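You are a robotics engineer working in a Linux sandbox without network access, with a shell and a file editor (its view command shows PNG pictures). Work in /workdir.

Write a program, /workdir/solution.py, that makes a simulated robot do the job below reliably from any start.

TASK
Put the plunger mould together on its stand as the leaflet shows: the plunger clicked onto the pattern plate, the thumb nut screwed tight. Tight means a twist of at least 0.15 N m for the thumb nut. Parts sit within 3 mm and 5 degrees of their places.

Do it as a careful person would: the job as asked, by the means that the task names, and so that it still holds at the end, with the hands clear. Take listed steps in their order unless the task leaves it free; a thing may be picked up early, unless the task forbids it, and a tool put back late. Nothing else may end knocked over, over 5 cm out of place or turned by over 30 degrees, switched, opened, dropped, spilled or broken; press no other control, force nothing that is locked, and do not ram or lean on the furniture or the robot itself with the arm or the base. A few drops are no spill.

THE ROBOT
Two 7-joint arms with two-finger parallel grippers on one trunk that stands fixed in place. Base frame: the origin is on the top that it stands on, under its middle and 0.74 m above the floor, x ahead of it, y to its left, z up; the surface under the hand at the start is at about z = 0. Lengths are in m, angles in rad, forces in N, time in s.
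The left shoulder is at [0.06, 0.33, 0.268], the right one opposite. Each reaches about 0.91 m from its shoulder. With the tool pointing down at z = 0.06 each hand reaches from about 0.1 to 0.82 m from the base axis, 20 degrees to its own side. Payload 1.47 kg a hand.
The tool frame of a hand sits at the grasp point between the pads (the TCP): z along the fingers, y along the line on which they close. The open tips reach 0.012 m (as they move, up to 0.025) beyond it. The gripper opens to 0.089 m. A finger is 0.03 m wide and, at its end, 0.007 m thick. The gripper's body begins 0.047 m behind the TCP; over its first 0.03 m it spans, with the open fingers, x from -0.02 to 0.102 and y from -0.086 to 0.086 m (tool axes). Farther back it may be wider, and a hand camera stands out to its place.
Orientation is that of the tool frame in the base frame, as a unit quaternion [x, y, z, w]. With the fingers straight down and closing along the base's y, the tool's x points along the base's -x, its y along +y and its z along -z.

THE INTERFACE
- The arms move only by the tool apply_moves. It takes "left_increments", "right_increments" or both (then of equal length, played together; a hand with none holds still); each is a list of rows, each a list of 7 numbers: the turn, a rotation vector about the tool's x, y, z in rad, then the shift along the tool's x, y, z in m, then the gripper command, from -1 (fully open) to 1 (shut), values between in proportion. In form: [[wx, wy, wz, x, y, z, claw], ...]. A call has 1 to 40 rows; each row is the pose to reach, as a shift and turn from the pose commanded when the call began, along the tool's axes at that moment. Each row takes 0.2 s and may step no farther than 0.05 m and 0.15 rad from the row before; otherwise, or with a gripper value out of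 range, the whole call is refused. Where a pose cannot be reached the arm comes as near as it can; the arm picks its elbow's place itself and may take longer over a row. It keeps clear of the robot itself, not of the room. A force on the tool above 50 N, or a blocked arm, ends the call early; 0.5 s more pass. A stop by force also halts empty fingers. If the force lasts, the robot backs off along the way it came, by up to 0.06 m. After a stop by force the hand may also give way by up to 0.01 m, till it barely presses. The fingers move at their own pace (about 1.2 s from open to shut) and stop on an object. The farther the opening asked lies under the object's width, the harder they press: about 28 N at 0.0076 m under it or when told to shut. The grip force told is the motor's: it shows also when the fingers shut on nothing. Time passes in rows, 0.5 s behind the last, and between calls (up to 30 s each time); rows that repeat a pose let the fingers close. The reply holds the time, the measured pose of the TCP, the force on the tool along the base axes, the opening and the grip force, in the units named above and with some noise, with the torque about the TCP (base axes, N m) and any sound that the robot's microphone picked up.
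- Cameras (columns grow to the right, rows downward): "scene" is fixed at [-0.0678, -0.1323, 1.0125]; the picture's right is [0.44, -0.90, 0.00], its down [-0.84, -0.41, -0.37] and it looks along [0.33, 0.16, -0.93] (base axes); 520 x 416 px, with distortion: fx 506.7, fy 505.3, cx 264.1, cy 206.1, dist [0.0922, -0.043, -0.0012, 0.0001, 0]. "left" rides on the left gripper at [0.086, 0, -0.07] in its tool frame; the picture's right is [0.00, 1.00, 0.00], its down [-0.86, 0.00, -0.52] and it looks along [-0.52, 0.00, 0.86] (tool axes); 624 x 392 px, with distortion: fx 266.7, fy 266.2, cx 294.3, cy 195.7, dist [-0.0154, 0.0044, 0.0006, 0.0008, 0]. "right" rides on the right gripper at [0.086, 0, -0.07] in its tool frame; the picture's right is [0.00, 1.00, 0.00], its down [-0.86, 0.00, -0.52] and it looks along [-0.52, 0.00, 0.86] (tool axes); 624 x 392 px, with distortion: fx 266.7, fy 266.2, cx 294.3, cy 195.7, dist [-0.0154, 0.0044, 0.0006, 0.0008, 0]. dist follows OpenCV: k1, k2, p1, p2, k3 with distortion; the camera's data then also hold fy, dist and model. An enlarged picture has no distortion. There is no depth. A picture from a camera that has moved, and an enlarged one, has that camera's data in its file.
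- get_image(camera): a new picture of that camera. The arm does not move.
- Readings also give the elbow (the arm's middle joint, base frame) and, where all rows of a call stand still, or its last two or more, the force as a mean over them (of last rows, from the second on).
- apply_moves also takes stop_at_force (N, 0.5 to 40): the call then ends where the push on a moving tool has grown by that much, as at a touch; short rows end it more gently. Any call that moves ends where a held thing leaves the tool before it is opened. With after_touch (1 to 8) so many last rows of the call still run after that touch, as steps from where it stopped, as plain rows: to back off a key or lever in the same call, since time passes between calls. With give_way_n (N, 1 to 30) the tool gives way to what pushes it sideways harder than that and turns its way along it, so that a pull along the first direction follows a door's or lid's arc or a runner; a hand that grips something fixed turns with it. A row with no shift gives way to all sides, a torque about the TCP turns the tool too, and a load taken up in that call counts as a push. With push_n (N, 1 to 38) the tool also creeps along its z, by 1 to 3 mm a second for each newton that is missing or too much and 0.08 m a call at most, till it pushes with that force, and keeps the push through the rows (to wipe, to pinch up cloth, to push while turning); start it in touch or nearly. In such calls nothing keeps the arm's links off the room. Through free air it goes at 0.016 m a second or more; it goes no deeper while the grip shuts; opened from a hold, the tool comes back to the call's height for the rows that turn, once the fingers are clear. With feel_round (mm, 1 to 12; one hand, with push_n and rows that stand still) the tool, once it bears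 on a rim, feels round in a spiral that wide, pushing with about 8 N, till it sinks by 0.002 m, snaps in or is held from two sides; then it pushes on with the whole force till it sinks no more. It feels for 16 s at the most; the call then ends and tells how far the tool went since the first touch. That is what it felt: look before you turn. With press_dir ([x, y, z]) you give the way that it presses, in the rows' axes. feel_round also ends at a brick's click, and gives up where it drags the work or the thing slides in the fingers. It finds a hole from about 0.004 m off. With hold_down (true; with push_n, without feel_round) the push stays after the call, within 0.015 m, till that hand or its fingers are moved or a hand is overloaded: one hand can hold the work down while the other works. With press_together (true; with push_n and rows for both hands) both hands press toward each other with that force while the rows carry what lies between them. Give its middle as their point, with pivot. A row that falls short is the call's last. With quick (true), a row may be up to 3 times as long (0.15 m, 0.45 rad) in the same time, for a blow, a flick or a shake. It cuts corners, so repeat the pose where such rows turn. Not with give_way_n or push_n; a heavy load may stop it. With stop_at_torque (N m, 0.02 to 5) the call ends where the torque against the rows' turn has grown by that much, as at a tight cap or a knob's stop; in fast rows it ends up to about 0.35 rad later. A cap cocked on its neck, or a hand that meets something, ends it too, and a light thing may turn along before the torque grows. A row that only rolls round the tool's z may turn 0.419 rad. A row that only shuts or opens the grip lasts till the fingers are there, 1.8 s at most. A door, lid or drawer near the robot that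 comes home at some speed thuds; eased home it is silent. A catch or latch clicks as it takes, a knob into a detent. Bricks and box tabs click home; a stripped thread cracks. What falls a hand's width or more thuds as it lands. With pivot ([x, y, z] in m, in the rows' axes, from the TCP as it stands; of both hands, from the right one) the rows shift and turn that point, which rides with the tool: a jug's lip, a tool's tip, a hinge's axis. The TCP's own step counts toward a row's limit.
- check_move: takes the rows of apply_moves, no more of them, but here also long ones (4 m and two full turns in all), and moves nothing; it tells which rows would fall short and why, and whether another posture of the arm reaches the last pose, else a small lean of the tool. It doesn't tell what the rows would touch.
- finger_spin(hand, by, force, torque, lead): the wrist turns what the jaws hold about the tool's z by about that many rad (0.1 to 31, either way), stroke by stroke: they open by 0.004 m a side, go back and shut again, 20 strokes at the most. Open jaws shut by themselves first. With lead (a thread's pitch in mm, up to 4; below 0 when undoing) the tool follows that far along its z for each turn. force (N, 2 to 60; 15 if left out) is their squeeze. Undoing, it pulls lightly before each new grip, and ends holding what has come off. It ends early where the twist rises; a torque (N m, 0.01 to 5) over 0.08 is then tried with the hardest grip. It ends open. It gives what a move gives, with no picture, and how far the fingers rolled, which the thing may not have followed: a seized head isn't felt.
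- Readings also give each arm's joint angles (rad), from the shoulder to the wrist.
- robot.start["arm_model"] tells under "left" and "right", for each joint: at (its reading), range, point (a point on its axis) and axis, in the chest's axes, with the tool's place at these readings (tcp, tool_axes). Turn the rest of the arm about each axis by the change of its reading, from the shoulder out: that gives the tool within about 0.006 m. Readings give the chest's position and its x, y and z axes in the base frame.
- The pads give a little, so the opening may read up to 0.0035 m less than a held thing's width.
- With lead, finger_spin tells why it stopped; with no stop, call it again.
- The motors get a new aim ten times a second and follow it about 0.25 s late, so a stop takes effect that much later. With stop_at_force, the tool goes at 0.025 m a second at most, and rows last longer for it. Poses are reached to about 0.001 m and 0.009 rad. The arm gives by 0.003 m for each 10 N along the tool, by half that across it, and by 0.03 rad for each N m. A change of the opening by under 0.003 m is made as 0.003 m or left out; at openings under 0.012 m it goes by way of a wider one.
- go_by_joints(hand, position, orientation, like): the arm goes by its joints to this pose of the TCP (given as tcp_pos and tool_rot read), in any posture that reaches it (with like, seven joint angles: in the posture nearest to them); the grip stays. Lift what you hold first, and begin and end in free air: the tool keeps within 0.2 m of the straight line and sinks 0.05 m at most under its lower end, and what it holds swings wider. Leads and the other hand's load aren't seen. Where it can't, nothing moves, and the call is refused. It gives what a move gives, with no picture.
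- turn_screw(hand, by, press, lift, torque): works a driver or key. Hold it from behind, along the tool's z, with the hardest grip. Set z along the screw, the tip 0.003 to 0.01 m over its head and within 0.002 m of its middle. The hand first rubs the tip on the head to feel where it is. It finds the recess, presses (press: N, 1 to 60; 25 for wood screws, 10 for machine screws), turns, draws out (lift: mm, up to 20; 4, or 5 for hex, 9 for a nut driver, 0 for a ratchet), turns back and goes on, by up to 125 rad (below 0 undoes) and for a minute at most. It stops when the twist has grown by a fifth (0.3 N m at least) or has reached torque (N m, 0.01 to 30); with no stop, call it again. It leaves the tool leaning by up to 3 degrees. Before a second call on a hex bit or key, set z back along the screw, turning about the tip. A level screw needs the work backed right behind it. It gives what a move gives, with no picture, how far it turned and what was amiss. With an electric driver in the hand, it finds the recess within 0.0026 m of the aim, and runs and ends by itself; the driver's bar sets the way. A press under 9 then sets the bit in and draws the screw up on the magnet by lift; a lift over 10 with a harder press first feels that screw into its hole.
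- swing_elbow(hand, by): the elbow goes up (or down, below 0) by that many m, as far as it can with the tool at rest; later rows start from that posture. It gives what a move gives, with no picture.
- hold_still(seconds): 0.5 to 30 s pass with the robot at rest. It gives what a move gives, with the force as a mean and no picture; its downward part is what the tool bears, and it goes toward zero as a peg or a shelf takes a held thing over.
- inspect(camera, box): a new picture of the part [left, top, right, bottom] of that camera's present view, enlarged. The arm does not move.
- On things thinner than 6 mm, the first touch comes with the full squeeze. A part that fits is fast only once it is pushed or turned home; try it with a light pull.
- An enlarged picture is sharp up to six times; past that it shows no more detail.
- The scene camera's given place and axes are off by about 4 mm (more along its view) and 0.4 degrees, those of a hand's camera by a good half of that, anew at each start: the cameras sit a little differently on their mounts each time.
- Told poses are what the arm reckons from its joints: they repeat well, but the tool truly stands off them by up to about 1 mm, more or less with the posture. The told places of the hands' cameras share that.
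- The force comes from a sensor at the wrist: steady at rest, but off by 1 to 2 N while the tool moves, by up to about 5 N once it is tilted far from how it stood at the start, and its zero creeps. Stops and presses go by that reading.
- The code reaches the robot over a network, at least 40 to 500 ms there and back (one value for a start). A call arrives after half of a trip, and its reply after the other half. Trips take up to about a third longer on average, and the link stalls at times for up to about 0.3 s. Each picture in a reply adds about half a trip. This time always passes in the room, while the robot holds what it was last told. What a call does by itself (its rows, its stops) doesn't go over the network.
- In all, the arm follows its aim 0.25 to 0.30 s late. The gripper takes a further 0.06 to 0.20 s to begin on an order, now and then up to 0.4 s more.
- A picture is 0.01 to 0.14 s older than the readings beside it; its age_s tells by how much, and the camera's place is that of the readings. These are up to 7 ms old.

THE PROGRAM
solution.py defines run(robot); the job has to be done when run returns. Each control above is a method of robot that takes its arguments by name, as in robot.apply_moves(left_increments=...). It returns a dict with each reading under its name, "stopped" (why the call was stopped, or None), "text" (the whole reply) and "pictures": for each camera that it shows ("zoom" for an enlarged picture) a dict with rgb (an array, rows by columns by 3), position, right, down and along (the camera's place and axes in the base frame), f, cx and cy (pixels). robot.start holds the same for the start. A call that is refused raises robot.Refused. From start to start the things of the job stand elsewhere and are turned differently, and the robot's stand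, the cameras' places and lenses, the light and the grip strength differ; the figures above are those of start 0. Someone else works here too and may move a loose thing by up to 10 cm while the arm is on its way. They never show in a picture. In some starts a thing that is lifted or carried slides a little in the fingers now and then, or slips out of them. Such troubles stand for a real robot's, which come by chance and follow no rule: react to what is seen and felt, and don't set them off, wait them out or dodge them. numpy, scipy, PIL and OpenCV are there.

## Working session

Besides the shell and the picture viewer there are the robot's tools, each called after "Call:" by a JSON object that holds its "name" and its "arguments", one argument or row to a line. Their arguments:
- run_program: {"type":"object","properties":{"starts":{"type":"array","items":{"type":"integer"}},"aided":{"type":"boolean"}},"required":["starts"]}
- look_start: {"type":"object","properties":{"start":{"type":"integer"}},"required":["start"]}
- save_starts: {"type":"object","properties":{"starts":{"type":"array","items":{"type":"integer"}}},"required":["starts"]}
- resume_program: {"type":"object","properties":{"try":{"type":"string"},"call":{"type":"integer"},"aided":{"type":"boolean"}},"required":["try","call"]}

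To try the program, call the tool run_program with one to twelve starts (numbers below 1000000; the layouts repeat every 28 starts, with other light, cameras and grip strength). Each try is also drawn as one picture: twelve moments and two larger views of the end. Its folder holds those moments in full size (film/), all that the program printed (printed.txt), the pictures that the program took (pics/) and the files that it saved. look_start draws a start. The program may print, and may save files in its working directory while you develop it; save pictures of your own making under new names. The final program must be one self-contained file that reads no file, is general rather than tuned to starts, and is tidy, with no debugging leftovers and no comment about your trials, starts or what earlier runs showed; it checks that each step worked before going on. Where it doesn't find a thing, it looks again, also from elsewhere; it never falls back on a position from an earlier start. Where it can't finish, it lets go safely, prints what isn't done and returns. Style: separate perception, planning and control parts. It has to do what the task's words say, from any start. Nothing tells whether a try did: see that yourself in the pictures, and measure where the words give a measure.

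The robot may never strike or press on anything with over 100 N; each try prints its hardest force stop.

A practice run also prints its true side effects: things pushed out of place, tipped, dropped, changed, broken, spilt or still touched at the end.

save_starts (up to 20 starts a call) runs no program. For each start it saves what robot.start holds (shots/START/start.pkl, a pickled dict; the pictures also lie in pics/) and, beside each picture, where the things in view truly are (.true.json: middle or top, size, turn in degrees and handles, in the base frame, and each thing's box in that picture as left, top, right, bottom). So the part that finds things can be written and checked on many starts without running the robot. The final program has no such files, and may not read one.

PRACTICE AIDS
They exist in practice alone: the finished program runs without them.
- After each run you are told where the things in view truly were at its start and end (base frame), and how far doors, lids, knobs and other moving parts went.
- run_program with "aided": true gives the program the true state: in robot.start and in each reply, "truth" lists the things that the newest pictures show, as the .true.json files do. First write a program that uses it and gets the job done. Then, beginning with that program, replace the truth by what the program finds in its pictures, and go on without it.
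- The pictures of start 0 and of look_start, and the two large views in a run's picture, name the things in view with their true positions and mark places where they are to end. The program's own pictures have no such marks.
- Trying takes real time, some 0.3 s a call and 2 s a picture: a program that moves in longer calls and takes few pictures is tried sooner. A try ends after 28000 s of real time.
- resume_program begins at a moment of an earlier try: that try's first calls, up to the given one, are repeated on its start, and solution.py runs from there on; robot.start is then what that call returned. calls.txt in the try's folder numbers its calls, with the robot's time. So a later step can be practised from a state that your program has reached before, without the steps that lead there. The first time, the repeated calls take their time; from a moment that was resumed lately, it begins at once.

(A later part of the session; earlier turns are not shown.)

Call:
{"name": "run_program", "arguments": {
  "starts": [127,131,132,136,137,138,126,128,129,134,135,139],
  "aided": true
}}

```text
start 127: the program ran to its end; ended at 713 s after 442 calls; force stops 0; side effects: none; picture: runs/042_start127/film.png
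truly, at the start (base frame, m): mould stand middle [0.191, -0.07, 0.026], turned -97.0 degrees; pattern plate middle [0.204, 0.286, 0.01], turned 139.0 degrees; mould barrel middle [0.31, 0.194, 0.037], turned -59.0 degrees; coil spring middle [0.427, 0.061, 0.023], turned 159.0 degrees; spring collar middle [0.162, 0.036, 0.005], turned -114.0 degrees; cross handle middle [0.348, -0.015, 0.007], turned 91.0 degrees; plunger middle [0.21, 0.17, 0.014], turned -112.0 degrees; thumb nut middle [0.375, -0.253, 0.01], turned -15.0 degrees; peg block middle [0.33, -0.11, 0.014], turned -90.0 degrees; leaflet middle [0.615, 0.031, 0.133], turned -80.0 degrees
truly, at the end (base frame, m): mould stand middle [0.191, -0.071, 0.026], turned -97.0 degrees; pattern plate middle [0.191, -0.072, 0.058], turned 151.0 degrees; mould barrel middle [0.19, -0.072, 0.051], turned -106.0 degrees; coil spring middle [0.19, -0.072, 0.111], turned 67.0 degrees; spring collar middle [0.19, -0.072, 0.138], turned -56.0 degrees; cross handle middle [0.191, -0.072, 0.151], turned 36.0 degrees; plunger middle [0.191, -0.072, 0.115], turned 124.0 degrees; thumb nut middle [0.191, -0.072, 0.167], turned 85.0 degrees; peg block middle [0.33, -0.11, 0.014], turned -90.0 degrees; leaflet middle [0.615, 0.031, 0.133], turned -80.0 degrees
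FINAL yaw -2.0 nut z 0.158 last T ['21.', '20.', '22.', '20.', '37.']
The mould is put together and the thumb nut is tight.
calls 442 t 713.1 cpu 68

start 131: the program ran to its end; ended at 700 s after 465 calls; force stops 0; side effects: none; picture: runs/042_start131/film.png
truly, at the start (base frame, m): mould stand middle [0.221, 0.26, 0.026], turned 14.0 degrees; pattern plate middle [0.281, 0.389, 0.01], turned -143.0 degrees; mould barrel middle [0.43, 0.2, 0.037], turned -6.0 degrees; coil spring middle [0.071, 0.231, 0.023], turned -157.0 degrees; spring collar middle [0.333, 0.221, 0.005], turned 80.0 degrees; cross handle middle [0.352, 0.288, 0.007], turned -26.0 degrees; plunger middle [0.433, 0.449, 0.014], turned 24.0 degrees; thumb nut middle [0.183, 0.022, 0.01], turned -5.0 degrees; leaflet middle [0.545, 0.013, 0.133], turned -130.0 degrees; peg block middle [0.226, 0.113, 0.014], turned -135.0 degrees
truly, at the end (base frame, m): mould stand middle [0.221, 0.261, 0.026], turned 14.0 degrees; pattern plate middle [0.22, 0.261, 0.058], turned 157.0 degrees; mould barrel middle [0.22, 0.261, 0.051], turned 171.0 degrees; coil spring middle [0.22, 0.261, 0.111], turned 82.0 degrees; spring collar middle [0.22, 0.261, 0.138], turned 166.0 degrees; cross handle middle [0.219, 0.261, 0.151], turned 120.0 degrees; plunger middle [0.22, 0.261, 0.115], turned 121.0 degrees; thumb nut middle [0.219, 0.261, 0.167], turned 5.0 degrees; leaflet middle [0.545, 0.013, 0.133], turned -130.0 degrees; peg block middle [0.226, 0.113, 0.014], turned -135.0 degrees
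FINAL yaw 1.0 nut z 0.158 last T ['22.', '19.', '20.', '30.', '36.']
The mould is put together and the thumb nut is tight.
calls 465 t 700.2 cpu 80

start 132: the program ran to its end; ended at 722 s after 433 calls; force stops 0; side effects: none; picture: runs/042_start132/film.png
truly, at the start (base frame, m): mould stand middle [0.126, -0.013, 0.026], turned 90.0 degrees; pattern plate middle [0.379, -0.149, 0.01], turned -52.0 degrees; mould barrel middle [0.212, 0.299, 0.037], turned 111.0 degrees; coil spring middle [0.124, 0.081, 0.023], turned 132.0 degrees; spring collar middle [0.082, -0.113, 0.005], turned -172.0 degrees; cross handle middle [0.308, -0.005, 0.007], turned 30.0 degrees; plunger middle [0.322, 0.232, 0.014], turned -46.0 degrees; thumb nut middle [0.22, -0.024, 0.01], turned -96.0 degrees; leaflet middle [0.542, -0.145, 0.133], turned -91.0 degrees; peg block middle [0.28, -0.16, 0.014], turned -90.0 degrees
truly, at the end (base frame, m): mould stand middle [0.126, -0.013, 0.026], turned 90.0 degrees; mould barrel middle [0.127, -0.013, 0.051], turned 111.0 degrees; spring collar middle [0.127, -0.013, 0.138], turned -52.0 degrees; cross handle middle [0.127, -0.013, 0.151], turned 35.0 degrees; plunger middle [0.127, -0.013, 0.115], turned 124.0 degrees; thumb nut middle [0.127, -0.013, 0.167], turned -41.0 degrees; leaflet middle [0.542, -0.145, 0.133], turned -91.0 degrees; peg block middle [0.28, -0.16, 0.014], turned -90.0 degrees
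FINAL yaw -1.0 nut z 0.158 last T ['24.', '24.', '25.', '35.', '43.']
The mould is put together and the thumb nut is tight.
calls 433 t 721.4 cpu 60

start 136: the program ran to its end; ended at 831 s after 477 calls; force stops 0; side effects: none; picture: runs/042_start136/film.png
truly, at the start (base frame, m): mould stand middle [0.387, 0.167, 0.026], turned 171.0 degrees; pattern plate middle [0.095, -0.098, 0.01], turned -109.0 degrees; mould barrel middle [0.319, 0.317, 0.037], turned 62.0 degrees; coil spring middle [0.415, -0.035, 0.023], turned -109.0 degrees; spring collar middle [0.447, -0.09, 0.005], turned -168.0 degrees; cross handle middle [0.336, -0.265, 0.007], turned 79.0 degrees; plunger middle [0.157, 0.245, 0.014], turned 105.0 degrees; thumb nut middle [0.273, -0.027, 0.01], turned -180.0 degrees; leaflet middle [0.598, 0.009, 0.133], turned -85.0 degrees; peg block middle [0.33, -0.11, 0.014], turned -90.0 degrees
truly, at the end (base frame, m): mould stand middle [0.388, 0.168, 0.026], turned 171.0 degrees; mould barrel middle [0.387, 0.168, 0.051], turned -102.0 degrees; coil spring middle [0.387, 0.168, 0.111], turned -110.0 degrees; spring collar middle [0.388, 0.169, 0.138], turned 178.0 degrees; cross handle middle [0.388, 0.167, 0.151], turned -117.0 degrees; thumb nut middle [0.388, 0.168, 0.167], turned -133.0 degrees; leaflet middle [0.598, 0.009, 0.133], turned -85.0 degrees; peg block middle [0.33, -0.11, 0.014], turned -90.0 degrees
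FINAL yaw -1.0 nut z 0.158 last T ['20.', '18.', '23.', '21.', '37.']
The mould is put together and the thumb nut is tight.
calls 477 t 831.2 cpu 74

start 137: the program ran to its end; ended at 720 s after 490 calls; force stops 0; side effects: none; picture: runs/042_start137/film.png
truly, at the start (base frame, m): mould stand middle [0.137, 0.152, 0.026], turned 101.0 degrees; pattern plate middle [0.058, 0.067, 0.01], turned 30.0 degrees; mould barrel middle [0.109, -0.058, 0.037], turned 46.0 degrees; coil spring middle [0.301, -0.091, 0.023], turned 28.0 degrees; spring collar middle [0.401, -0.272, 0.005], turned -83.0 degrees; cross handle middle [0.23, -0.261, 0.007], turned -10.0 degrees; plunger middle [0.281, -0.188, 0.014], turned -77.0 degrees; thumb nut middle [0.194, -0.038, 0.01], turned -131.0 degrees; leaflet middle [0.453, 0.046, 0.133], turned -44.0 degrees; peg block middle [0.344, -0.069, 0.014], turned -30.0 degrees; sealed corn starch tub middle [0.778, -0.142, 0.064], turned -45.0 degrees
truly, at the end (base frame, m): mould stand middle [0.137, 0.152, 0.026], turned 101.0 degrees; pattern plate middle [0.136, 0.153, 0.058], turned -123.0 degrees; mould barrel middle [0.137, 0.153, 0.051], turned 31.0 degrees; coil spring middle [0.137, 0.152, 0.111], turned -31.0 degrees; spring collar middle [0.136, 0.152, 0.138], turned -24.0 degrees; cross handle middle [0.136, 0.154, 0.151], turned -57.0 degrees; plunger middle [0.136, 0.153, 0.115], turned 123.0 degrees; thumb nut middle [0.136, 0.153, 0.167], turned -66.0 degrees; leaflet middle [0.453, 0.046, 0.133], turned -44.0 degrees; peg block middle [0.344, -0.069, 0.014], turned -30.0 degrees
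A step went wrong: the fingers missed the pattern plate.
FINAL yaw 0.0 nut z 0.158 last T ['31.', '20.', '21.', '20.', '41.']
The mould is put together and the thumb nut is tight.
calls 490 t 719.8 cpu 82

start 138: the program ran to its end; ended at 708 s after 489 calls; force stops 0; side effects: none; picture: runs/042_start138/film.png
truly, at the start (base frame, m): mould stand middle [0.192, -0.12, 0.026], turned 149.0 degrees; pattern plate middle [0.327, -0.055, 0.01], turned 172.0 degrees; mould barrel middle [0.312, -0.166, 0.037], turned -10.0 degrees; coil spring middle [0.103, -0.105, 0.023], turned 120.0 degrees; cross handle middle [0.341, -0.348, 0.007], turned 136.0 degrees; plunger middle [0.23, 0.095, 0.014], turned -51.0 degrees; thumb nut middle [0.378, -0.248, 0.01], turned -142.0 degrees; leaflet middle [0.568, -0.145, 0.133], turned -106.0 degrees; peg block middle [0.28, -0.26, 0.014], turned -90.0 degrees; sealed corn starch tub middle [0.6, -0.6, 0.064], turned -90.0 degrees
truly, at the end (base frame, m): mould stand middle [0.192, -0.12, 0.026], turned 149.0 degrees; mould barrel middle [0.192, -0.12, 0.051], turned 19.0 degrees; coil spring middle [0.192, -0.12, 0.111], turned -136.0 degrees; spring collar middle [0.192, -0.12, 0.138], turned 3.0 degrees; cross handle middle [0.192, -0.121, 0.151], turned -153.0 degrees; plunger middle [0.192, -0.12, 0.115], turned 118.0 degrees; thumb nut middle [0.192, -0.12, 0.167], turned 142.0 degrees; leaflet middle [0.568, -0.145, 0.133], turned -106.0 degrees; peg block middle [0.28, -0.26, 0.014], turned -90.0 degrees
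A step went wrong: the handle is not where it was.
FINAL yaw 1.0 nut z 0.158 last T ['22.', '22.', '23.', '29.', '41.']
The mould is put together and the thumb nut is tight.
calls 489 t 707.7 cpu 70

start 126: the program ran to its end; ended at 941 s after 584 calls; force stops 0; side effects: none; picture: runs/042_start126/film.png
truly, at the start (base frame, m): mould stand middle [0.197, -0.134, 0.026], turned -24.0 degrees; pattern plate middle [0.383, -0.02, 0.01], turned 132.0 degrees; mould barrel middle [0.203, 0.139, 0.037], turned 17.0 degrees; coil spring middle [0.405, -0.307, 0.023], turned 28.0 degrees; spring collar middle [0.301, -0.227, 0.005], turned -36.0 degrees; cross handle middle [0.197, -0.361, 0.007], turned 83.0 degrees; plunger middle [0.408, -0.186, 0.014], turned -123.0 degrees; thumb nut middle [0.2, -0.449, 0.01], turned -157.0 degrees; peg block middle [0.33, -0.31, 0.014], turned -90.0 degrees; leaflet middle [0.615, -0.133, 0.133], turned -90.0 degrees; sealed corn starch tub middle [0.65, -0.65, 0.064], turned -90.0 degrees
truly, at the end (base frame, m): mould stand middle [0.191, -0.129, 0.026], turned -22.0 degrees; mould barrel middle [0.19, -0.13, 0.051], turned 77.0 degrees; coil spring middle [0.191, -0.13, 0.111], turned -93.0 degrees; spring collar middle [0.19, -0.13, 0.138], turned -8.0 degrees; cross handle middle [0.19, -0.13, 0.151], turned -166.0 degrees; plunger middle [0.19, -0.13, 0.115], turned -167.0 degrees; thumb nut middle [0.19, -0.13, 0.167], turned -119.0 degrees; leaflet middle [0.615, -0.133, 0.133], turned -90.0 degrees; peg block middle [0.33, -0.31, 0.014], turned -90.0 degrees
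[180 331] REFUSED go_by_joints the robot refused a call: it found no way there; nothing moved
[182 334] REFUSED go_by_joints the robot refused a call: it found no way there; nothing moved
[184 336] REFUSED go_by_joints the robot refused a call: it found no way there; nothing moved
[186 339] REFUSED go_by_joints the robot refused a call: it found no way there; nothing moved
[188 341] REFUSED go_by_joints the robot refused a call: it found no way there; nothing moved
[192 347] REFUSED go_by_joints the robot refused a call: it found no way there; nothing moved
[195 353] REFUSED go_by_joints the robot refused a call: it found no way there; nothing moved
A step went wrong: the left arm finds no way to the handle.
[196 353] REFUSED go_by_joints the robot refused a call: it found no way there; nothing moved
[197 353] REFUSED go_by_joints the robot refused a call: it found no way there; nothing moved
[199 356] REFUSED go_by_joints the robot refused a call: it found no way there; nothing moved
[201 358] REFUSED go_by_joints the robot refused a call: it found no way there; nothing moved
[204 362] REFUSED go_by_joints the robot refused a call: it found no way there; nothing moved
[208 368] REFUSED go_by_joints the robot refused a call: it found no way there; nothing moved
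[213 376] REFUSED go_by_joints the robot refused a call: it found no way there; nothing moved
A step went wrong: the left arm finds no way to the handle.
[214 376] REFUSED go_by_joints the robot refused a call: it found no way there; nothing moved
[215 376] REFUSED go_by_joints the robot refused a call: it found no way there; nothing moved
[217 379] REFUSED go_by_joints the robot refused a call: it found no way there; nothing moved
[219 380] REFUSED go_by_joints the robot refused a call: it found no way there; nothing moved
[222 384] REFUSED go_by_joints the robot refused a call: it found no way there; nothing moved
[227 392] REFUSED go_by_joints the robot refused a call: it found no way there; nothing moved
[235 404] REFUSED go_by_joints the robot refused a call: it found no way there; nothing moved
A step went wrong: the left arm finds no way to the handle.
FINAL yaw -1.0 nut z 0.158 last T ['19.', '21.', '-2.', '22.', '37.']
The mould is put together and the thumb nut is tight.
calls 584 t 940.9 cpu 85

start 128: the program ran to its end; ended at 805 s after 469 calls; force stops 0; side effects: none; picture: runs/042_start128/film.png
truly, at the start (base frame, m): mould stand middle [0.45, 0.263, 0.026], turned 103.0 degrees; pattern plate middle [0.329, 0.462, 0.01], turned 103.0 degrees; mould barrel middle [0.366, 0.346, 0.037], turned 35.0 degrees; coil spring middle [0.045, 0.154, 0.023], turned 117.0 degrees; spring collar middle [0.316, 0.3, 0.005], turned -155.0 degrees; cross handle middle [-0.025, 0.128, 0.007], turned -13.0 degrees; plunger middle [0.498, 0.419, 0.014], turned 3.0 degrees; thumb nut middle [0.118, 0.053, 0.01], turned 47.0 degrees; leaflet middle [0.556, 0.061, 0.133], turned -142.0 degrees; peg block middle [0.226, 0.113, 0.014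], turned -135.0 degrees
truly, at the end (base frame, m): mould stand middle [0.451, 0.263, 0.026], turned 103.0 degrees; pattern plate middle [0.451, 0.263, 0.058], turned 56.0 degrees; mould barrel middle [0.451, 0.263, 0.051], turned 20.0 degrees; coil spring middle [0.451, 0.263, 0.111], turned 26.0 degrees; spring collar middle [0.451, 0.263, 0.138], turned -171.0 degrees; cross handle middle [0.45, 0.264, 0.151], turned 24.0 degrees; plunger middle [0.451, 0.263, 0.115], turned -157.0 degrees; thumb nut middle [0.451, 0.263, 0.167], turned -139.0 degrees; leaflet middle [0.556, 0.061, 0.133], turned -142.0 degrees; peg block middle [0.226, 0.113, 0.014], turned -135.0 degrees
FINAL yaw -1.0 nut z 0.158 last T ['20.', '-3.', '22.', '22.', '36.']
The mould is put together and the thumb nut is tight.
calls 469 t 804.6 cpu 80

start 129: the program ran to its end; ended at 874 s after 610 calls; force stops 0; side effects: none; picture: runs/042_start129/film.png
truly, at the start (base frame, m): mould stand middle [0.148, 0.102, 0.026], turned 108.0 degrees; pattern plate middle [0.336, 0.153, 0.01], turned -119.0 degrees; mould barrel middle [0.329, -0.13, 0.037], turned -133.0 degrees; coil spring middle [0.331, -0.233, 0.023], turned 116.0 degrees; spring collar middle [0.176, -0.184, 0.005], turned -103.0 degrees; cross handle middle [0.377, -0.439, 0.007], turned 159.0 degrees; plunger middle [0.094, -0.103, 0.014], turned 36.0 degrees; thumb nut middle [0.224, -0.151, 0.01], turned -168.0 degrees; leaflet middle [0.612, -0.227, 0.133], turned -105.0 degrees; sealed corn starch tub middle [0.65, -0.65, 0.064], turned -90.0 degrees; peg block middle [0.33, -0.31, 0.014], turned -90.0 degrees
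truly, at the end (base frame, m): mould stand middle [0.148, 0.102, 0.026], turned 108.0 degrees; mould barrel middle [0.149, 0.103, 0.051], turned -118.0 degrees; spring collar middle [0.149, 0.103, 0.138], turned 121.0 degrees; cross handle middle [0.149, 0.102, 0.151], turned -150.0 degrees; thumb nut middle [0.149, 0.102, 0.167], turned 148.0 degrees; leaflet middle [0.612, -0.227, 0.133], turned -105.0 degrees; sealed corn starch tub middle [0.65, -0.65, 0.064], turned -90.0 degrees; peg block middle [0.33, -0.31, 0.014], turned -90.0 degrees
A step went wrong: the fingers met something at the plunger.
A step went wrong: the fingers missed the collar.
A step went wrong: the handle slipped out of the fingers.
FINAL yaw -3.0 nut z 0.158 last T ['23.', '23.', '24.', '24.', '36.']
The mould is put together and the thumb nut is tight.
calls 610 t 873.8 cpu 85

start 134: the program ran to its end; ended at 790 s after 513 calls; force stops 0; side effects: none; picture: runs/042_start134/film.png
truly, at the start (base frame, m): mould stand middle [0.138, -0.182, 0.026], turned 150.0 degrees; pattern plate middle [0.377, -0.023, 0.01], turned -56.0 degrees; mould barrel middle [0.27, 0.113, 0.037], turned -4.0 degrees; coil spring middle [0.328, -0.509, 0.023], turned 18.0 degrees; spring collar middle [0.377, -0.23, 0.005], turned -116.0 degrees; cross handle middle [0.17, -0.353, 0.007], turned 103.0 degrees; plunger middle [0.254, -0.168, 0.014], turned 68.0 degrees; thumb nut middle [0.31, -0.076, 0.01], turned -64.0 degrees; leaflet middle [0.615, -0.268, 0.133], turned -101.0 degrees; peg block middle [0.33, -0.31, 0.014], turned -90.0 degrees; sealed corn starch tub middle [0.65, -0.65, 0.064], turned -90.0 degrees
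truly, at the end (base frame, m): mould stand middle [0.137, -0.182, 0.026], turned 150.0 degrees; mould barrel middle [0.136, -0.182, 0.051], turned 69.0 degrees; spring collar middle [0.137, -0.182, 0.138], turned 166.0 degrees; cross handle middle [0.136, -0.183, 0.151], turned -154.0 degrees; thumb nut middle [0.137, -0.183, 0.167], turned -44.0 degrees; leaflet middle [0.615, -0.268, 0.133], turned -101.0 degrees; peg block middle [0.33, -0.31, 0.014], turned -90.0 degrees; sealed corn starch tub middle [0.65, -0.65, 0.064], turned -90.0 degrees
A step went wrong: the handle slipped out of the fingers.
FINAL yaw -3.0 nut z 0.158 last T ['25.', '30.', '3.', '32.', '42.']
The mould is put together and the thumb nut is tight.
calls 513 t 790.0 cpu 76

start 135: the program ran to its end; ended at 833 s after 512 calls; force stops 0; side effects: none; picture: runs/042_start135/film.png
truly, at the start (base frame, m): mould stand middle [0.246, 0.165, 0.026], turned 95.0 degrees; pattern plate middle [0.396, 0.145, 0.01], turned -51.0 degrees; mould barrel middle [0.134, 0.039, 0.037], turned 9.0 degrees; coil spring middle [0.153, -0.158, 0.023], turned -170.0 degrees; spring collar middle [0.208, -0.124, 0.005], turned -98.0 degrees; cross handle middle [0.405, -0.164, 0.007], turned 174.0 degrees; plunger middle [0.082, 0.195, 0.014], turned 67.0 degrees; thumb nut middle [0.269, 0.038, 0.01], turned -60.0 degrees; leaflet middle [0.584, 0.105, 0.133], turned -97.0 degrees; peg block middle [0.28, -0.06, 0.014], turned -90.0 degrees
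truly, at the end (base frame, m): mould stand middle [0.246, 0.166, 0.026], turned 95.0 degrees; mould barrel middle [0.247, 0.165, 0.051], turned -38.0 degrees; spring collar middle [0.247, 0.166, 0.138], turned -122.0 degrees; cross handle middle [0.248, 0.165, 0.151], turned 43.0 degrees; thumb nut middle [0.247, 0.166, 0.167], turned 53.0 degrees; leaflet middle [0.584, 0.105, 0.133], turned -97.0 degrees; peg block middle [0.28, -0.06, 0.014], turned -90.0 degrees
A step went wrong: the collar slipped out of the fingers.
FINAL yaw -1.0 nut z 0.158 last T ['17.', '14.', '16.', '29.', '37.']
The mould is put together and the thumb nut is tight.
calls 512 t 833.0 cpu 77

start 139: the program ran to its end; ended at 708 s after 507 calls; force stops 0; side effects: none; picture: runs/042_start139/film.png
truly, at the start (base frame, m): mould stand middle [0.339, 0.371, 0.026], turned -163.0 degrees; pattern plate middle [0.513, 0.369, 0.01], turned -46.0 degrees; mould barrel middle [0.393, 0.243, 0.037], turned 60.0 degrees; coil spring middle [0.271, -0.035, 0.023], turned -157.0 degrees; spring collar middle [0.074, 0.063, 0.005], turned 90.0 degrees; cross handle middle [0.21, 0.246, 0.007], turned 41.0 degrees; plunger middle [0.453, 0.168, 0.014], turned 134.0 degrees; thumb nut middle [0.221, 0.181, 0.01], turned -65.0 degrees; leaflet middle [0.568, 0.006, 0.133], turned -140.0 degrees; peg block middle [0.226, 0.043, 0.014], turned -135.0 degrees
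truly, at the end (base frame, m): mould stand middle [0.339, 0.371, 0.026], turned -163.0 degrees; mould barrel middle [0.34, 0.372, 0.051], turned 46.0 degrees; coil spring middle [0.34, 0.372, 0.111], turned 9.0 degrees; spring collar middle [0.341, 0.371, 0.138], turned 64.0 degrees; cross handle middle [0.34, 0.371, 0.151], turned 108.0 degrees; plunger middle [0.34, 0.371, 0.115], turned 107.0 degrees; thumb nut middle [0.34, 0.371, 0.167], turned -170.0 degrees; leaflet middle [0.568, 0.006, 0.133], turned -140.0 degrees; peg block middle [0.226, 0.043, 0.014], turned -135.0 degrees
A step went wrong: the fingers missed the collar.
FINAL yaw -1.0 nut z 0.158 last T ['28.', '26.', '24.', '22.', '41.']
The mould is put together and the thumb nut is tight.
calls 507 t 707.7 cpu 57
```

```bash
cd /workdir && cat lg.sh; grep -n "PLAN\|workload" runs/042_start126/log.txt | cut -c1-120; ./lg.sh 042_start126 170 250 150 | cut -c1-150 | head -90
```

```text
#!/bin/bash
# lg.sh RUN from to
awk -v a=$2 -v b=$3 '{n=substr($1,2)+0} n>=a && n<=b' runs/$1/log.txt | sed "s/'stop_at_force'/sf/; s/'stop_at_torque'/st/; s/stopped in row/STOP/; s/ (\(left\|right\) hand)//; s/apply/ap/; s/  */ /g" | cut -c1-${4:-130}
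13:[19 26] workload [ 199.7 -132.7   26. ] 2.8
14:[19 26] PLAN pattern plate 0 left 0 0.2 0.2 final
38:[43 84] PLAN plunger 102 right 47 1.3 2.5 [260.   0.  55.]
63:[68 134] PLAN plunger 0 left 0 0.1 0.2 final
95:[97 176] PLAN barrel 0 left 30 0.1 0.3 final
125:[127 237] PLAN spring 0 left 15 0.2 0.1 final
146:[148 278] PLAN collar 0 left 0 0.1 0.1 final
169:[169 313] PLAN handle 0 left -40 2.7 0.3 [260.  20.   7.]
289:[272 463] PLAN handle 0 left 0 0.3 0.3 final
319:[299 504] PLAN thumb nut 0 right 15 1.6 0.2 [240.    0.    9.5]
341:[321 548] PLAN thumb nut 0 left 0 0.3 0.4 final
372:[350 594] PLAN hold left 75 0.6 1.0 yaw 146 to -169
[170 317] l go_by 0 p [ 334.1 -254.2 208.4] F [ 1. 0.1 -0.5] T [-6. 9. -6.] g 39.6 dq 0.01
[171 319] l go_by 0 p [ 315.1 -338.5 187.7] F [1.1 0.8 0. ] T [ -7. 8. -16.] g 39.6 dq 0.10
[172 321] l go_by 0 p [ 206.9 -291.5 90.8] F [-0.1 1.4 0.7] T [-8. -1. 2.] g 39.6 dq 0.07
[174 322] resting handle share 0.97 moved [-1.6 -1.1 1.1] tilt 0.0 err [-0.5 0.4 1.1] truetilt 0 yawerr 0
[174 322] colour handle 0.96
[175 324] l ap 3 p [ 200.1 -327.5 71.9] F [0. 1.3 0.6] T [-11. 0. 1.] g 36.7
[176 327] l ap 11 {sf: 3.0} p [ 201.1 -326.4 31.6] F [-0.3 1.1 0.5] T [-7. -4. 3.] g 36.7
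[177 328] l ap 1 p [ 201. -326.5 31.9] F [-0.1 1.1 0.8] T [-7. -3. 3.] g 22.0
[178 330] l ap 2 p [ 200.2 -327.2 72. ] F [-0.1 1.2 0.2] T [-9. -2. 2.] g 22.0
[179 331] l ap 3 p [ 205.1 -292.5 91.1] F [0. 1.3 0.3] T [-7. -1. 1.] g 22.0
[180 331] TROUBLE the robot refused a call: it found no way there; nothing moved
[180 331] REFUSED go_by_joints the robot refused a call: it found no way there; nothing moved
[181 334] l go_by 0 p [ 306.7 -328.8 186.1] F [0.6 1.5 0.1] T [ -8. 6. -12.] g 22.0 dq 0.07
[182 334] TROUBLE the robot refused a call: it found no way there; nothing moved
[182 334] REFUSED go_by_joints the robot refused a call: it found no way there; nothing moved
[183 336] r go_by 0 p [ 342. -227.5 449.6] F [ 0. -0.3 -0.5] T [ 4. 0. -1.] g 25.6 dq 0.09
[184 336] TROUBLE the robot refused a call: it found no way there; nothing moved
[184 336] REFUSED go_by_joints the robot refused a call: it found no way there; nothing moved
[185 339] r go_by 0 p [ 436.5 -466.1 320. ] F [-0.5 -0.2 -0.6] T [ 4. -8. -2.] g 25.6 dq 0.04
[186 339] TROUBLE the robot refused a call: it found no way there; nothing moved
[186 339] REFUSED go_by_joints the robot refused a call: it found no way there; nothing moved
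[187 341] r go_by 0 p [ 459.2 -331.5 319.9] F [-0.1 -0.1 -0.5] T [ 2. -1. -2.] g 25.6 dq 0.08
[188 341] TROUBLE the robot refused a call: it found no way there; nothing moved
[188 341] REFUSED go_by_joints the robot refused a call: it found no way there; nothing moved
[189 344] r go_by 0 p [ 387.3 -496.9 285.8] F [ 0.1 -0.3 -0.5] T [ 4. 1. -1.] g 25.6 dq 0.01
[190 345] r go_by 0 p [ 258.1 -598.8 253.4] F [-0.3 -0.3 0. ] T [ 2. -3. -2.] g 25.6 dq 0.02
[191 347] r go_by 0 p [ 111.7 -624.4 219.3] F [-0.2 -0.3 -0.2] T [ 5. -2. 0.] g 25.6 dq 0.02
[192 347] TROUBLE the robot refused a call: it found no way there; nothing moved
[192 347] REFUSED go_by_joints the robot refused a call: it found no way there; nothing moved
[193 350] r go_by 0 p [ 143.1 -610.9 292.8] F [-0.6 -0.2 -0.5] T [ 2. -10. -1.] g 25.6 dq 0.04
[194 353] r go_by 0 p [ 210.4 -588.9 320.1] F [-0.1 -0.3 -0.3] T [ 4. -2. -1.] g 25.6 dq 0.09
[195 353] TROUBLE the robot refused a call: it found no way there; nothing moved
[195 353] REFUSED go_by_joints the robot refused a call: it found no way there; nothing moved
[195 353] TROUBLE the left arm finds no way to the handle
[196 353] TROUBLE the robot refused a call: it found no way there; nothing moved
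[196 353] REFUSED go_by_joints the robot refused a call: it found no way there; nothing moved
[197 353] TROUBLE the robot refused a call: it found no way there; nothing moved
[197 353] REFUSED go_by_joints the robot refused a call: it found no way there; nothing moved
[198 356] r go_by 0 p [ 210.3 -589.5 220.1] F [-0.5 -0.5 -0.3] T [ 8. -7. -1.] g 25.6 dq 0.09
[199 356] TROUBLE the robot refused a call: it found no way there; nothing moved
[199 356] REFUSED go_by_joints the robot refused a call: it found no way there; nothing moved
[200 358] r go_by 0 p [ 289.4 -523.8 219.8] F [-0.3 -0.1 -0.5] T [ 1. -4. -2.] g 25.6 dq 0.01
[201 358] TROUBLE the robot refused a call: it found no way there; nothing moved
[201 358] REFUSED go_by_joints the robot refused a call: it found no way there; nothing moved
[202 360] r go_by 0 p [ 305.7 -532.5 336.8] F [-0.2 -0.5 -0.4] T [ 7. -4. -1.] g 25.6 dq 0.10
[203 362] r go_by 0 p [ 289.4 -523.2 450. ] F [-0.3 -0.2 -0.7] T [ 4. -5. -2.] g 25.6 dq 0.02
[204 362] TROUBLE the robot refused a call: it found no way there; nothing moved
[204 362] REFUSED go_by_joints the robot refused a call: it found no way there; nothing moved
[205 364] r go_by 0 p [ 317.6 -542.9 450.6] F [-0.2 0. -0.3] T [ 2. -2. -1.] g 25.6 dq 0.02
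[206 366] r go_by 0 p [ 343.7 -564.4 450.1] F [ 0.1 -0.2 -0.2] T [ 3. 1. -1.] g 25.6 dq 0.03
[207 368] r go_by 0 p [ 366.1 -586.8 449.8] F [-0.2 0.1 -0.7] T [ 1. -3. -1.] g 25.6 dq 0.05
[208 368] TROUBLE the robot refused a call: it found no way there; nothing moved
[208 368] REFUSED go_by_joints the robot refused a call: it found no way there; nothing moved
[209 371] r go_by 0 p [ 376.8 -484. 479.8] F [ 0.3 -0.3 -0.4] T [ 3. 3. -2.] g 25.6 dq 0.01
[210 373] r go_by 0 p [ 359.7 -413.8 496.5] F [-0.2 0. -0.5] T [-1. -4. -3.] g 25.6 dq 0.01
[211 374] r go_by 0 p [ 347.7 -372.1 489.3] F [ 0. -0.1 -0.7] T [ 1. -2. -1.] g 25.6 dq 0.00
[212 376] r go_by 0 p [ 360.1 -329.5 449.8] F [-0.2 -0.2 -0.6] T [ 4. -3. -1.] g 25.6 dq 0.01
[213 376] TROUBLE the robot refused a call: it found no way there; nothing moved
[213 376] REFUSED go_by_joints the robot refused a call: it found no way there; nothing moved
[213 376] TROUBLE the left arm finds no way to the handle
[214 376] TROUBLE the robot refused a call: it found no way there; nothing moved
[214 376] REFUSED go_by_joints the robot refused a call: it found no way there; nothing moved
[215 376] TROUBLE the robot refused a call: it found no way there; nothing moved
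[215 376] REFUSED go_by_joints the robot refused a call: it found no way there; nothing moved
[216 379] r go_by 0 p [ 279.7 -329.8 449.7] F [-0.4 -0.7 -0.4] T [11. -6. -2.] g 25.6 dq 0.01
[217 379] TROUBLE the robot refused a call: it found no way there; nothing moved
[217 379] REFUSED go_by_joints the robot refused a call: it found no way there; nothing moved
[218 380] r go_by 0 p [ 360. -329.6 319.6] F [ 0.3 -0.1 -0.7] T [ 1. 3. -2.] g 25.6 dq 0.01
[219 380] TROUBLE the robot refused a call: it found no way there; nothing moved
[219 380] REFUSED go_by_joints the robot refused a call: it found no way there; nothing moved
[220 382] r go_by 0 p [ 409.1 -393.8 387.5] F [-0.1 -0.3 -0.5] T [ 4. -2. -2.] g 25.6 dq 0.03
[221 384] r go_by 0 p [ 436. -466.9 450.1] F [-0.3 -0.5 -0.6] T [ 7. -4. -2.] g 25.6 dq 0.04
[222 384] TROUBLE the robot refused a call: it found no way there; nothing moved
[222 384] REFUSED go_by_joints the robot refused a call: it found no way there; nothing moved
[223 386] r go_by 0 p [ 349.5 -183.6 475.7] F [-0.2 -0.2 -0.9] T [ 4. -3. -2.] g 25.6 dq 0.06
[224 388] r go_by 0 p [105.2 -81.6 488.1] F [ 0.2 -0.3 -0.4] T [ 5. 1. -2.] g 25.6 dq 0.08
[225 390] r go_by 0 p [-108.8 -188.8 459.5] F [-0.1 -0.3 -0.7] T [ 4. -1. -1.] g 25.6 dq 0.09
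[226 392] r go_by 0 p [-108.5 -188.7 319.2] F [-0.4 -0.3 -0.5] T [ 4. -6. 0.] g 25.6 dq 0.07
[227 392] TROUBLE the robot refused a call: it found no way there; nothing moved
[227 392] REFUSED go_by_joints the robot refused a call: it found no way there; nothing moved
[228 394] r go_by 0 p [-108.6 -188. 359.7] F [-0.4 -0.1 -0.5] T [ 1. -7. -2.] g 25.6 dq 0.07
[229 395] r go_by 0 p [ 40.9 -117.4 380.8] F [-0.2 -0.3 -0.5] T [ 3. -3. -1.] g 25.6 dq 0.05
[230 397] r go_by 0 p [ 195.8 -172. 400.5] F [-0.4 -0.2 -0.5] T [ 3. -6. -2.] g 25.6 dq 0.01
[231 398] r go_by 0 p [ 265. -320.5 416.8] F [-0.2 -0.1 -0.5] T [ 1. -2. -2.] g 25.6 dq 0.00
[232 400] r go_by 0 p [ 206.6 -475.2 430.6] F [-0.1 -0.1 -0.5] T [ 2. -2. -2.] g 25.6 dq 0.02
[233 402] r go_by 0 p [ 50.4 -540.9 442.1] F [-0.1 0. -0.4] T [ 0. -3. -2.] g 25.6 dq 0.06
[234 404] r go_by 0 p [-108.9 -470.7 450.1] F [-0.1 -0.3 -0.3] T [ 4. -2. -2.] g 25.6 dq 0.08
[235 404] TROUBLE the robot refused a call: it found no way there; nothing moved
[235 404] REFUSED go_by_joints the robot refused a call: it found no way there; nothing moved
[235 404] TROUBLE the left arm finds no way to the handle
```

```bash
cd /workdir && for s in 137 129 139; do echo == $s; grep -n -B7 -A1 "TROUBLE the fingers" runs/042_start$s/log.txt | cut -c1-170; done
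```

```text
== 137
16-[21 44] r go_by 0  p [322.4 -27.2 279.9] F [ 0.4 -0.3 -0.1] T [4. 6. 0.] g 62.7 dq 0.03
17-[22 46] r go_by 0  p [60.9 79.6 89.1] F [ 0.6  0.  -0.2] T [-1.  9. -3.] g 62.7 dq 0.05
18-[24 47] resting pattern plate share 0.96 moved [-0.4 -1.6  0.1] tilt 0.1 err [-0.2  0.  -0.2] truetilt 0
19-[24 47] colour pattern plate 0.99
20-[25 49] r apply 2  p [58.8 71.2 67.5] F [ 0.6 -0.2 -0.1] T [ 3.  8. -2.] g 62.7
21-[26 51] r apply 10 {'stop_at_force': 3.0} p [59.2 70.2 27.9] F [ 0.6  0.3 -0.3] T [-5. 10. -1.] g 62.7
22-[27 53] r apply 1  p [59.2 70.2 28. ] F [ 0.6 -0.1 -0.2] T [ 1. 10. -1.] g 0.0
23:[27 53] TROUBLE the fingers missed the pattern plate
24-[28 54] r apply 1  p [59.2 70.2 28. ] F [0.6 0.1 0.1] T [-2. 10. -1.] g 15.9
== 129
44-[49 82] l go_by 0  p [686.6 360.5 130.8] F [ 0.2 -0.5  1.2] T [-17.   3.   6.] g 25.6 dq 0.02
45-[50 84] l go_by 0  p [459.3  27.9  80.9] F [ 0.2 -0.2  0.7] T [-5.  6.  3.] g 25.6 dq 0.01
46-[51 87] l go_by 0  p [ 91.5 -97.7 117.5] F [-0.4 -0.2  0.2] T [ 3. -5.  0.] g 25.6 dq 0.08
47-[53 88] resting plunger share 0.88 moved [ 1.7 -0.4 -0.9] tilt 101.9 err [ 0.5  0.5 -0.9] truetilt 102
48-[53 88] colour plunger 0.98
49-[54 90] l apply 3  p [  95.  -107.6   66.4] F [ 0.  -0.2  0. ] T [3. 1. 0.] g 25.6
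50-[55 93] l apply 11 {'stop_at_force': 3.0} p [  95.3 -107.3   25.6] F [0.1 0.1 0.2] T [-1.  2.  0.] g 25.6 stopped in row 11 (left hand): the force on the tool changed 
51:[55 93] TROUBLE the fingers met something at the plunger
52-[56 94] l apply 2  p [  95.  -107.    55.3] F [ 0.4 -0.2  0. ] T [4. 7. 0.] g 25.6
--
202-[209 346] l go_by 0  p [373.4  -9.9 178.1] F [-0.2 -0.3  0.4] T [ 4. -3. -1.] g 39.6 dq 0.07
203-[210 348] l go_by 0  p [ 185.4 -179.3   89.2] F [-0.2  0.2  0.5] T [-1. -5.  0.] g 39.6 dq 0.01
204-[212 349] resting collar share 0.94 moved [ 1.9 -1.5  0.7] tilt 0.1 err [1.1 0.5 0.7] truetilt 0
205-[212 349] colour collar 0.88
206-[213 350] l apply 2  p [ 179.2 -182.6   70. ] F [-0.2 -0.6  0.2] T [ 9. -3. -2.] g 39.6
207-[214 353] l apply 10 {'stop_at_force': 3.0} p [ 178.  -183.8   30.1] F [-0.6 -0.1  0.5] T [  1. -10.   0.] g 39.6
208-[215 354] l apply 1  p [ 178.  -183.9   30.2] F [-0.6 -0.3  0.5] T [  5. -10.   0.] g 0.0
209:[215 354] TROUBLE the fingers missed the collar
210-[216 355] l apply 1  p [ 178.  -183.9   30.1] F [-0.6 -0.3  0.5] T [  5. -11.   0.] g 16.0
== 139
144-[146 233] r go_by 0  p [272.8   4.8 296.9] F [ 0.2 -0.7 -0.1] T [10.  2.  0.] g 40.0 dq 0.02
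145-[147 235] r go_by 0  p [87.5 84.1 90.6] F [1.  0.2 1.2] T [ 3. 10. -5.] g 40.0 dq 0.08
146-[149 236] resting collar share 0.95 moved [-1.2  1.5  0.1] tilt 0.1 err [-0.1  0.6  0.1] truetilt 0
147-[149 236] colour collar 0.91
148-[150 237] r apply 2  p [74.6 63.9 71.6] F [ 0.9 -0.3  1.1] T [ 9. 10. -5.] g 40.0
149-[151 240] r apply 11 {'stop_at_force': 3.0} p [74.3 64.1 30.7] F [1.  0.1 0.9] T [ 3. 11. -5.] g 40.0
150-[152 242] r apply 1  p [74.1 64.  30.6] F [ 0.4 -0.1  0.7] T [ 4.  5. -2.] g 0.0
151:[152 242] TROUBLE the fingers missed the collar
152-[153 243] r apply 1  p [74.1 64.  30.5] F [ 0.6 -0.2  0.6] T [ 5.  7. -4.] g 16.0
```

```bash
cd /workdir && ./lg.sh 042_start126 235 275 130 | grep -v "TROUBLE the robot"; for s in 137 129 139 138; do echo == $s; grep "STOCK" runs/042_start$s/log.txt | cut -c1-170; done; ./lg.sh 042_start129 55 56 300
```

```text
[235 404] REFUSED go_by_joints the robot refused a call: it found no way there; nothing moved
[235 404] TROUBLE the left arm finds no way to the handle
[236 406] l go_by 0 p [ 347.3 -148.8 114.1] F [-0.2 1.1 0.6] T [-3. -4. 5.] g 22.0 dq 0.01
[237 407] l go_by 0 p [308.1 68.9 91.1] F [-1.2 1.2 1.2] T [ -2. -23. 17.] g 22.0 dq 0.01
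[239 409] held handle share 0.97 moved [-0.4 -0.2 -1.2] tilt 0.5 err [-0.4 0.1 0.1] truetilt 0 yawerr 0
[240 412] l ap 8 {sf: 6.0} p [284. 44.6 71.3] F [-0.9 1.7 0.8] T [-11. -17. 18.] g 22.0
[241 415] l ap 12 {sf: 3.0} p [284.7 44.1 37.7] F [-1. 1.6 0.9] T [-10. -19. 18.] g 22.0
[242 417] l ap 10 {sf: 2.0} p [284.8 44.6 32.1] F [-1. 1.5 1.3] T [-10. -16. 17.] g 22.0 STOP 9: the force on the tool changed by 
[243 418] l ap 1 p [284.8 44.5 32.1] F [-1.1 1.2 1. ] T [ -7. -19. 16.] g 38.0
[244 420] l ap 3 p [283.9 45.1 72.2] F [-0.8 1.4 1.2] T [ -9. -17. 16.] g 38.0
[245 421] l ap 2 p [308.3 67.9 92.7] F [-0.8 1.3 1. ] T [ -8. -17. 16.] g 38.0
[246 424] r go_by 0 p [ 72.9 -568.9 449.9] F [-0.1 -0.2 -0.6] T [ 1. -2. -2.] g 25.6 dq 0.06
[247 426] r go_by 0 p [ 280.4 -521.3 416. ] F [-0.3 -0.4 -0.1] T [ 4. -5. -2.] g 25.6 dq 0.03
[248 429] r go_by 0 p [ 410.8 -341.8 359.9] F [-0.4 -0.3 -0.6] T [ 3. -7. -1.] g 25.6 dq 0.01
[249 431] r ap 1 p [ 410.8 -341.9 359.8] F [-0.5 -0.3 -0.6] T [ 3. -8. -2.] g 88.7
[250 432] l go_by 0 p [308.9 67.7 173.1] F [-1.2 1.5 0.7] T [-11. -20. 18.] g 38.0 dq 0.03
[251 434] l go_by 0 p [521.9 -68.3 245.5] F [0.6 1.3 0.2] T [-10. 6. -15.] g 38.0 dq 0.01
[252 436] l go_by 0 p [680.3 -25.2 364. ] F [ 2.1 0.7 -1.1] T [ -9. 1. -17.] g 38.0 dq 0.01
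[253 438] l go_by 0 p [669.5 61.8 374.3] F [ 1.5 -0.1 -1. ] T [3. 9. 3.] g 38.0 dq 0.01
[254 439] l go_by 0 p [500.2 44.8 360. ] F [0. 0.1 0. ] T [-1. 2. 1.] g 38.0 dq 0.03
[255 441] l ap 1 p [500.3 44.9 359.7] F [ 0.2 0.1 -0.1] T [0. 4. 1.] g 88.7
[256 442] l go_by 0 p [499.9 45.9 360. ] F [0.3 0.1 0. ] T [0. 6. 0.] g 88.7 dq 0.00
[258 445] l go_by 0 p [500.1 45.4 359.4] F [-0.1 0.2 0.1] T [-3. -1. 1.] g 88.7 dq 0.01
[260 448] l go_by 0 p [500.2 45.7 359.5] F [0.1 0.1 0. ] T [0. 1. 1.] g 88.7 dq 0.03
[262 451] l go_by 0 p [500.1 45.4 359.5] F [0. 0.4 0. ] T [-6. 0. 1.] g 88.7 dq 0.06
[264 453] r go_by 0 p [ 410.8 -341.9 359.8] F [-0.5 -0.3 -0.6] T [ 3. -8. -2.] g 88.7 dq 0.00
[266 456] r go_by 0 p [ 410.6 -342. 359.4] F [-0.6 -0.2 -0.3] T [ 3. -9. -2.] g 88.7 dq 0.06
[268 458] r go_by 0 p [ 410.5 -341.2 359.3] F [-0.5 -0.5 -0.3] T [ 8. -7. -2.] g 88.7 dq 0.03
[269 460] r go_by 0 p [ 410.6 -342. 359.1] F [-0.8 0.2 -0.4] T [ -4. -11. -3.] g 88.7 dq 0.05
[271 463] r go_by 0 p [ 410.7 -341.5 359.2] F [-0.7 -0.2 -0.6] T [ 3. -10. -2.] g 88.7 dq 0.09
[272 463] STOCK
[272 463] PLAN handle 0 left 0 0.3 0.3 final
[273 467] r go_by 0 p [ 374.8 -314.5 419.5] F [-0.4 0. -0.8] T [-1. -6. -2.] g 88.7 dq 0.05
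[274 468] r go_by 0 p [ 352.5 -316.7 451.2] F [-0.6 -0.4 -0.7] T [ 5. -8. -2.] g 88.7 dq 0.01
[275 470] r go_by 0 p [ 359.6 -329.9 449.4] F [-1. -0.2 -0.6] T [ 1. -14. -3.] g 88.7 dq 0.02
== 137
[19 22] STOCK
[51 87] STOCK
== 129
[18 21] STOCK
[81 129] STOCK
[245 392] STOCK
[317 496] STOCK
== 139
[18 21] STOCK
[177 274] STOCK collar: err 10 true [109.  22.   5.] tilt 0;
== 138
[19 22] STOCK
[197 319] STOCK
[55 93] l ap 11 {sf: 3.0} p [ 95.3 -107.3 25.6] F [0.1 0.1 0.2] T [-1. 2. 0.] g 25.6 STOP 11: the force on the tool changed by as much as was asked; the commanded pose now lies on the row's line, as far along as t
[55 93] TROUBLE the fingers met something at the plunger
[56 94] l ap 2 p [ 95. -107. 55.3] F [ 0.4 -0.2 0. ] T [4. 7. 0.] g 25.6
```

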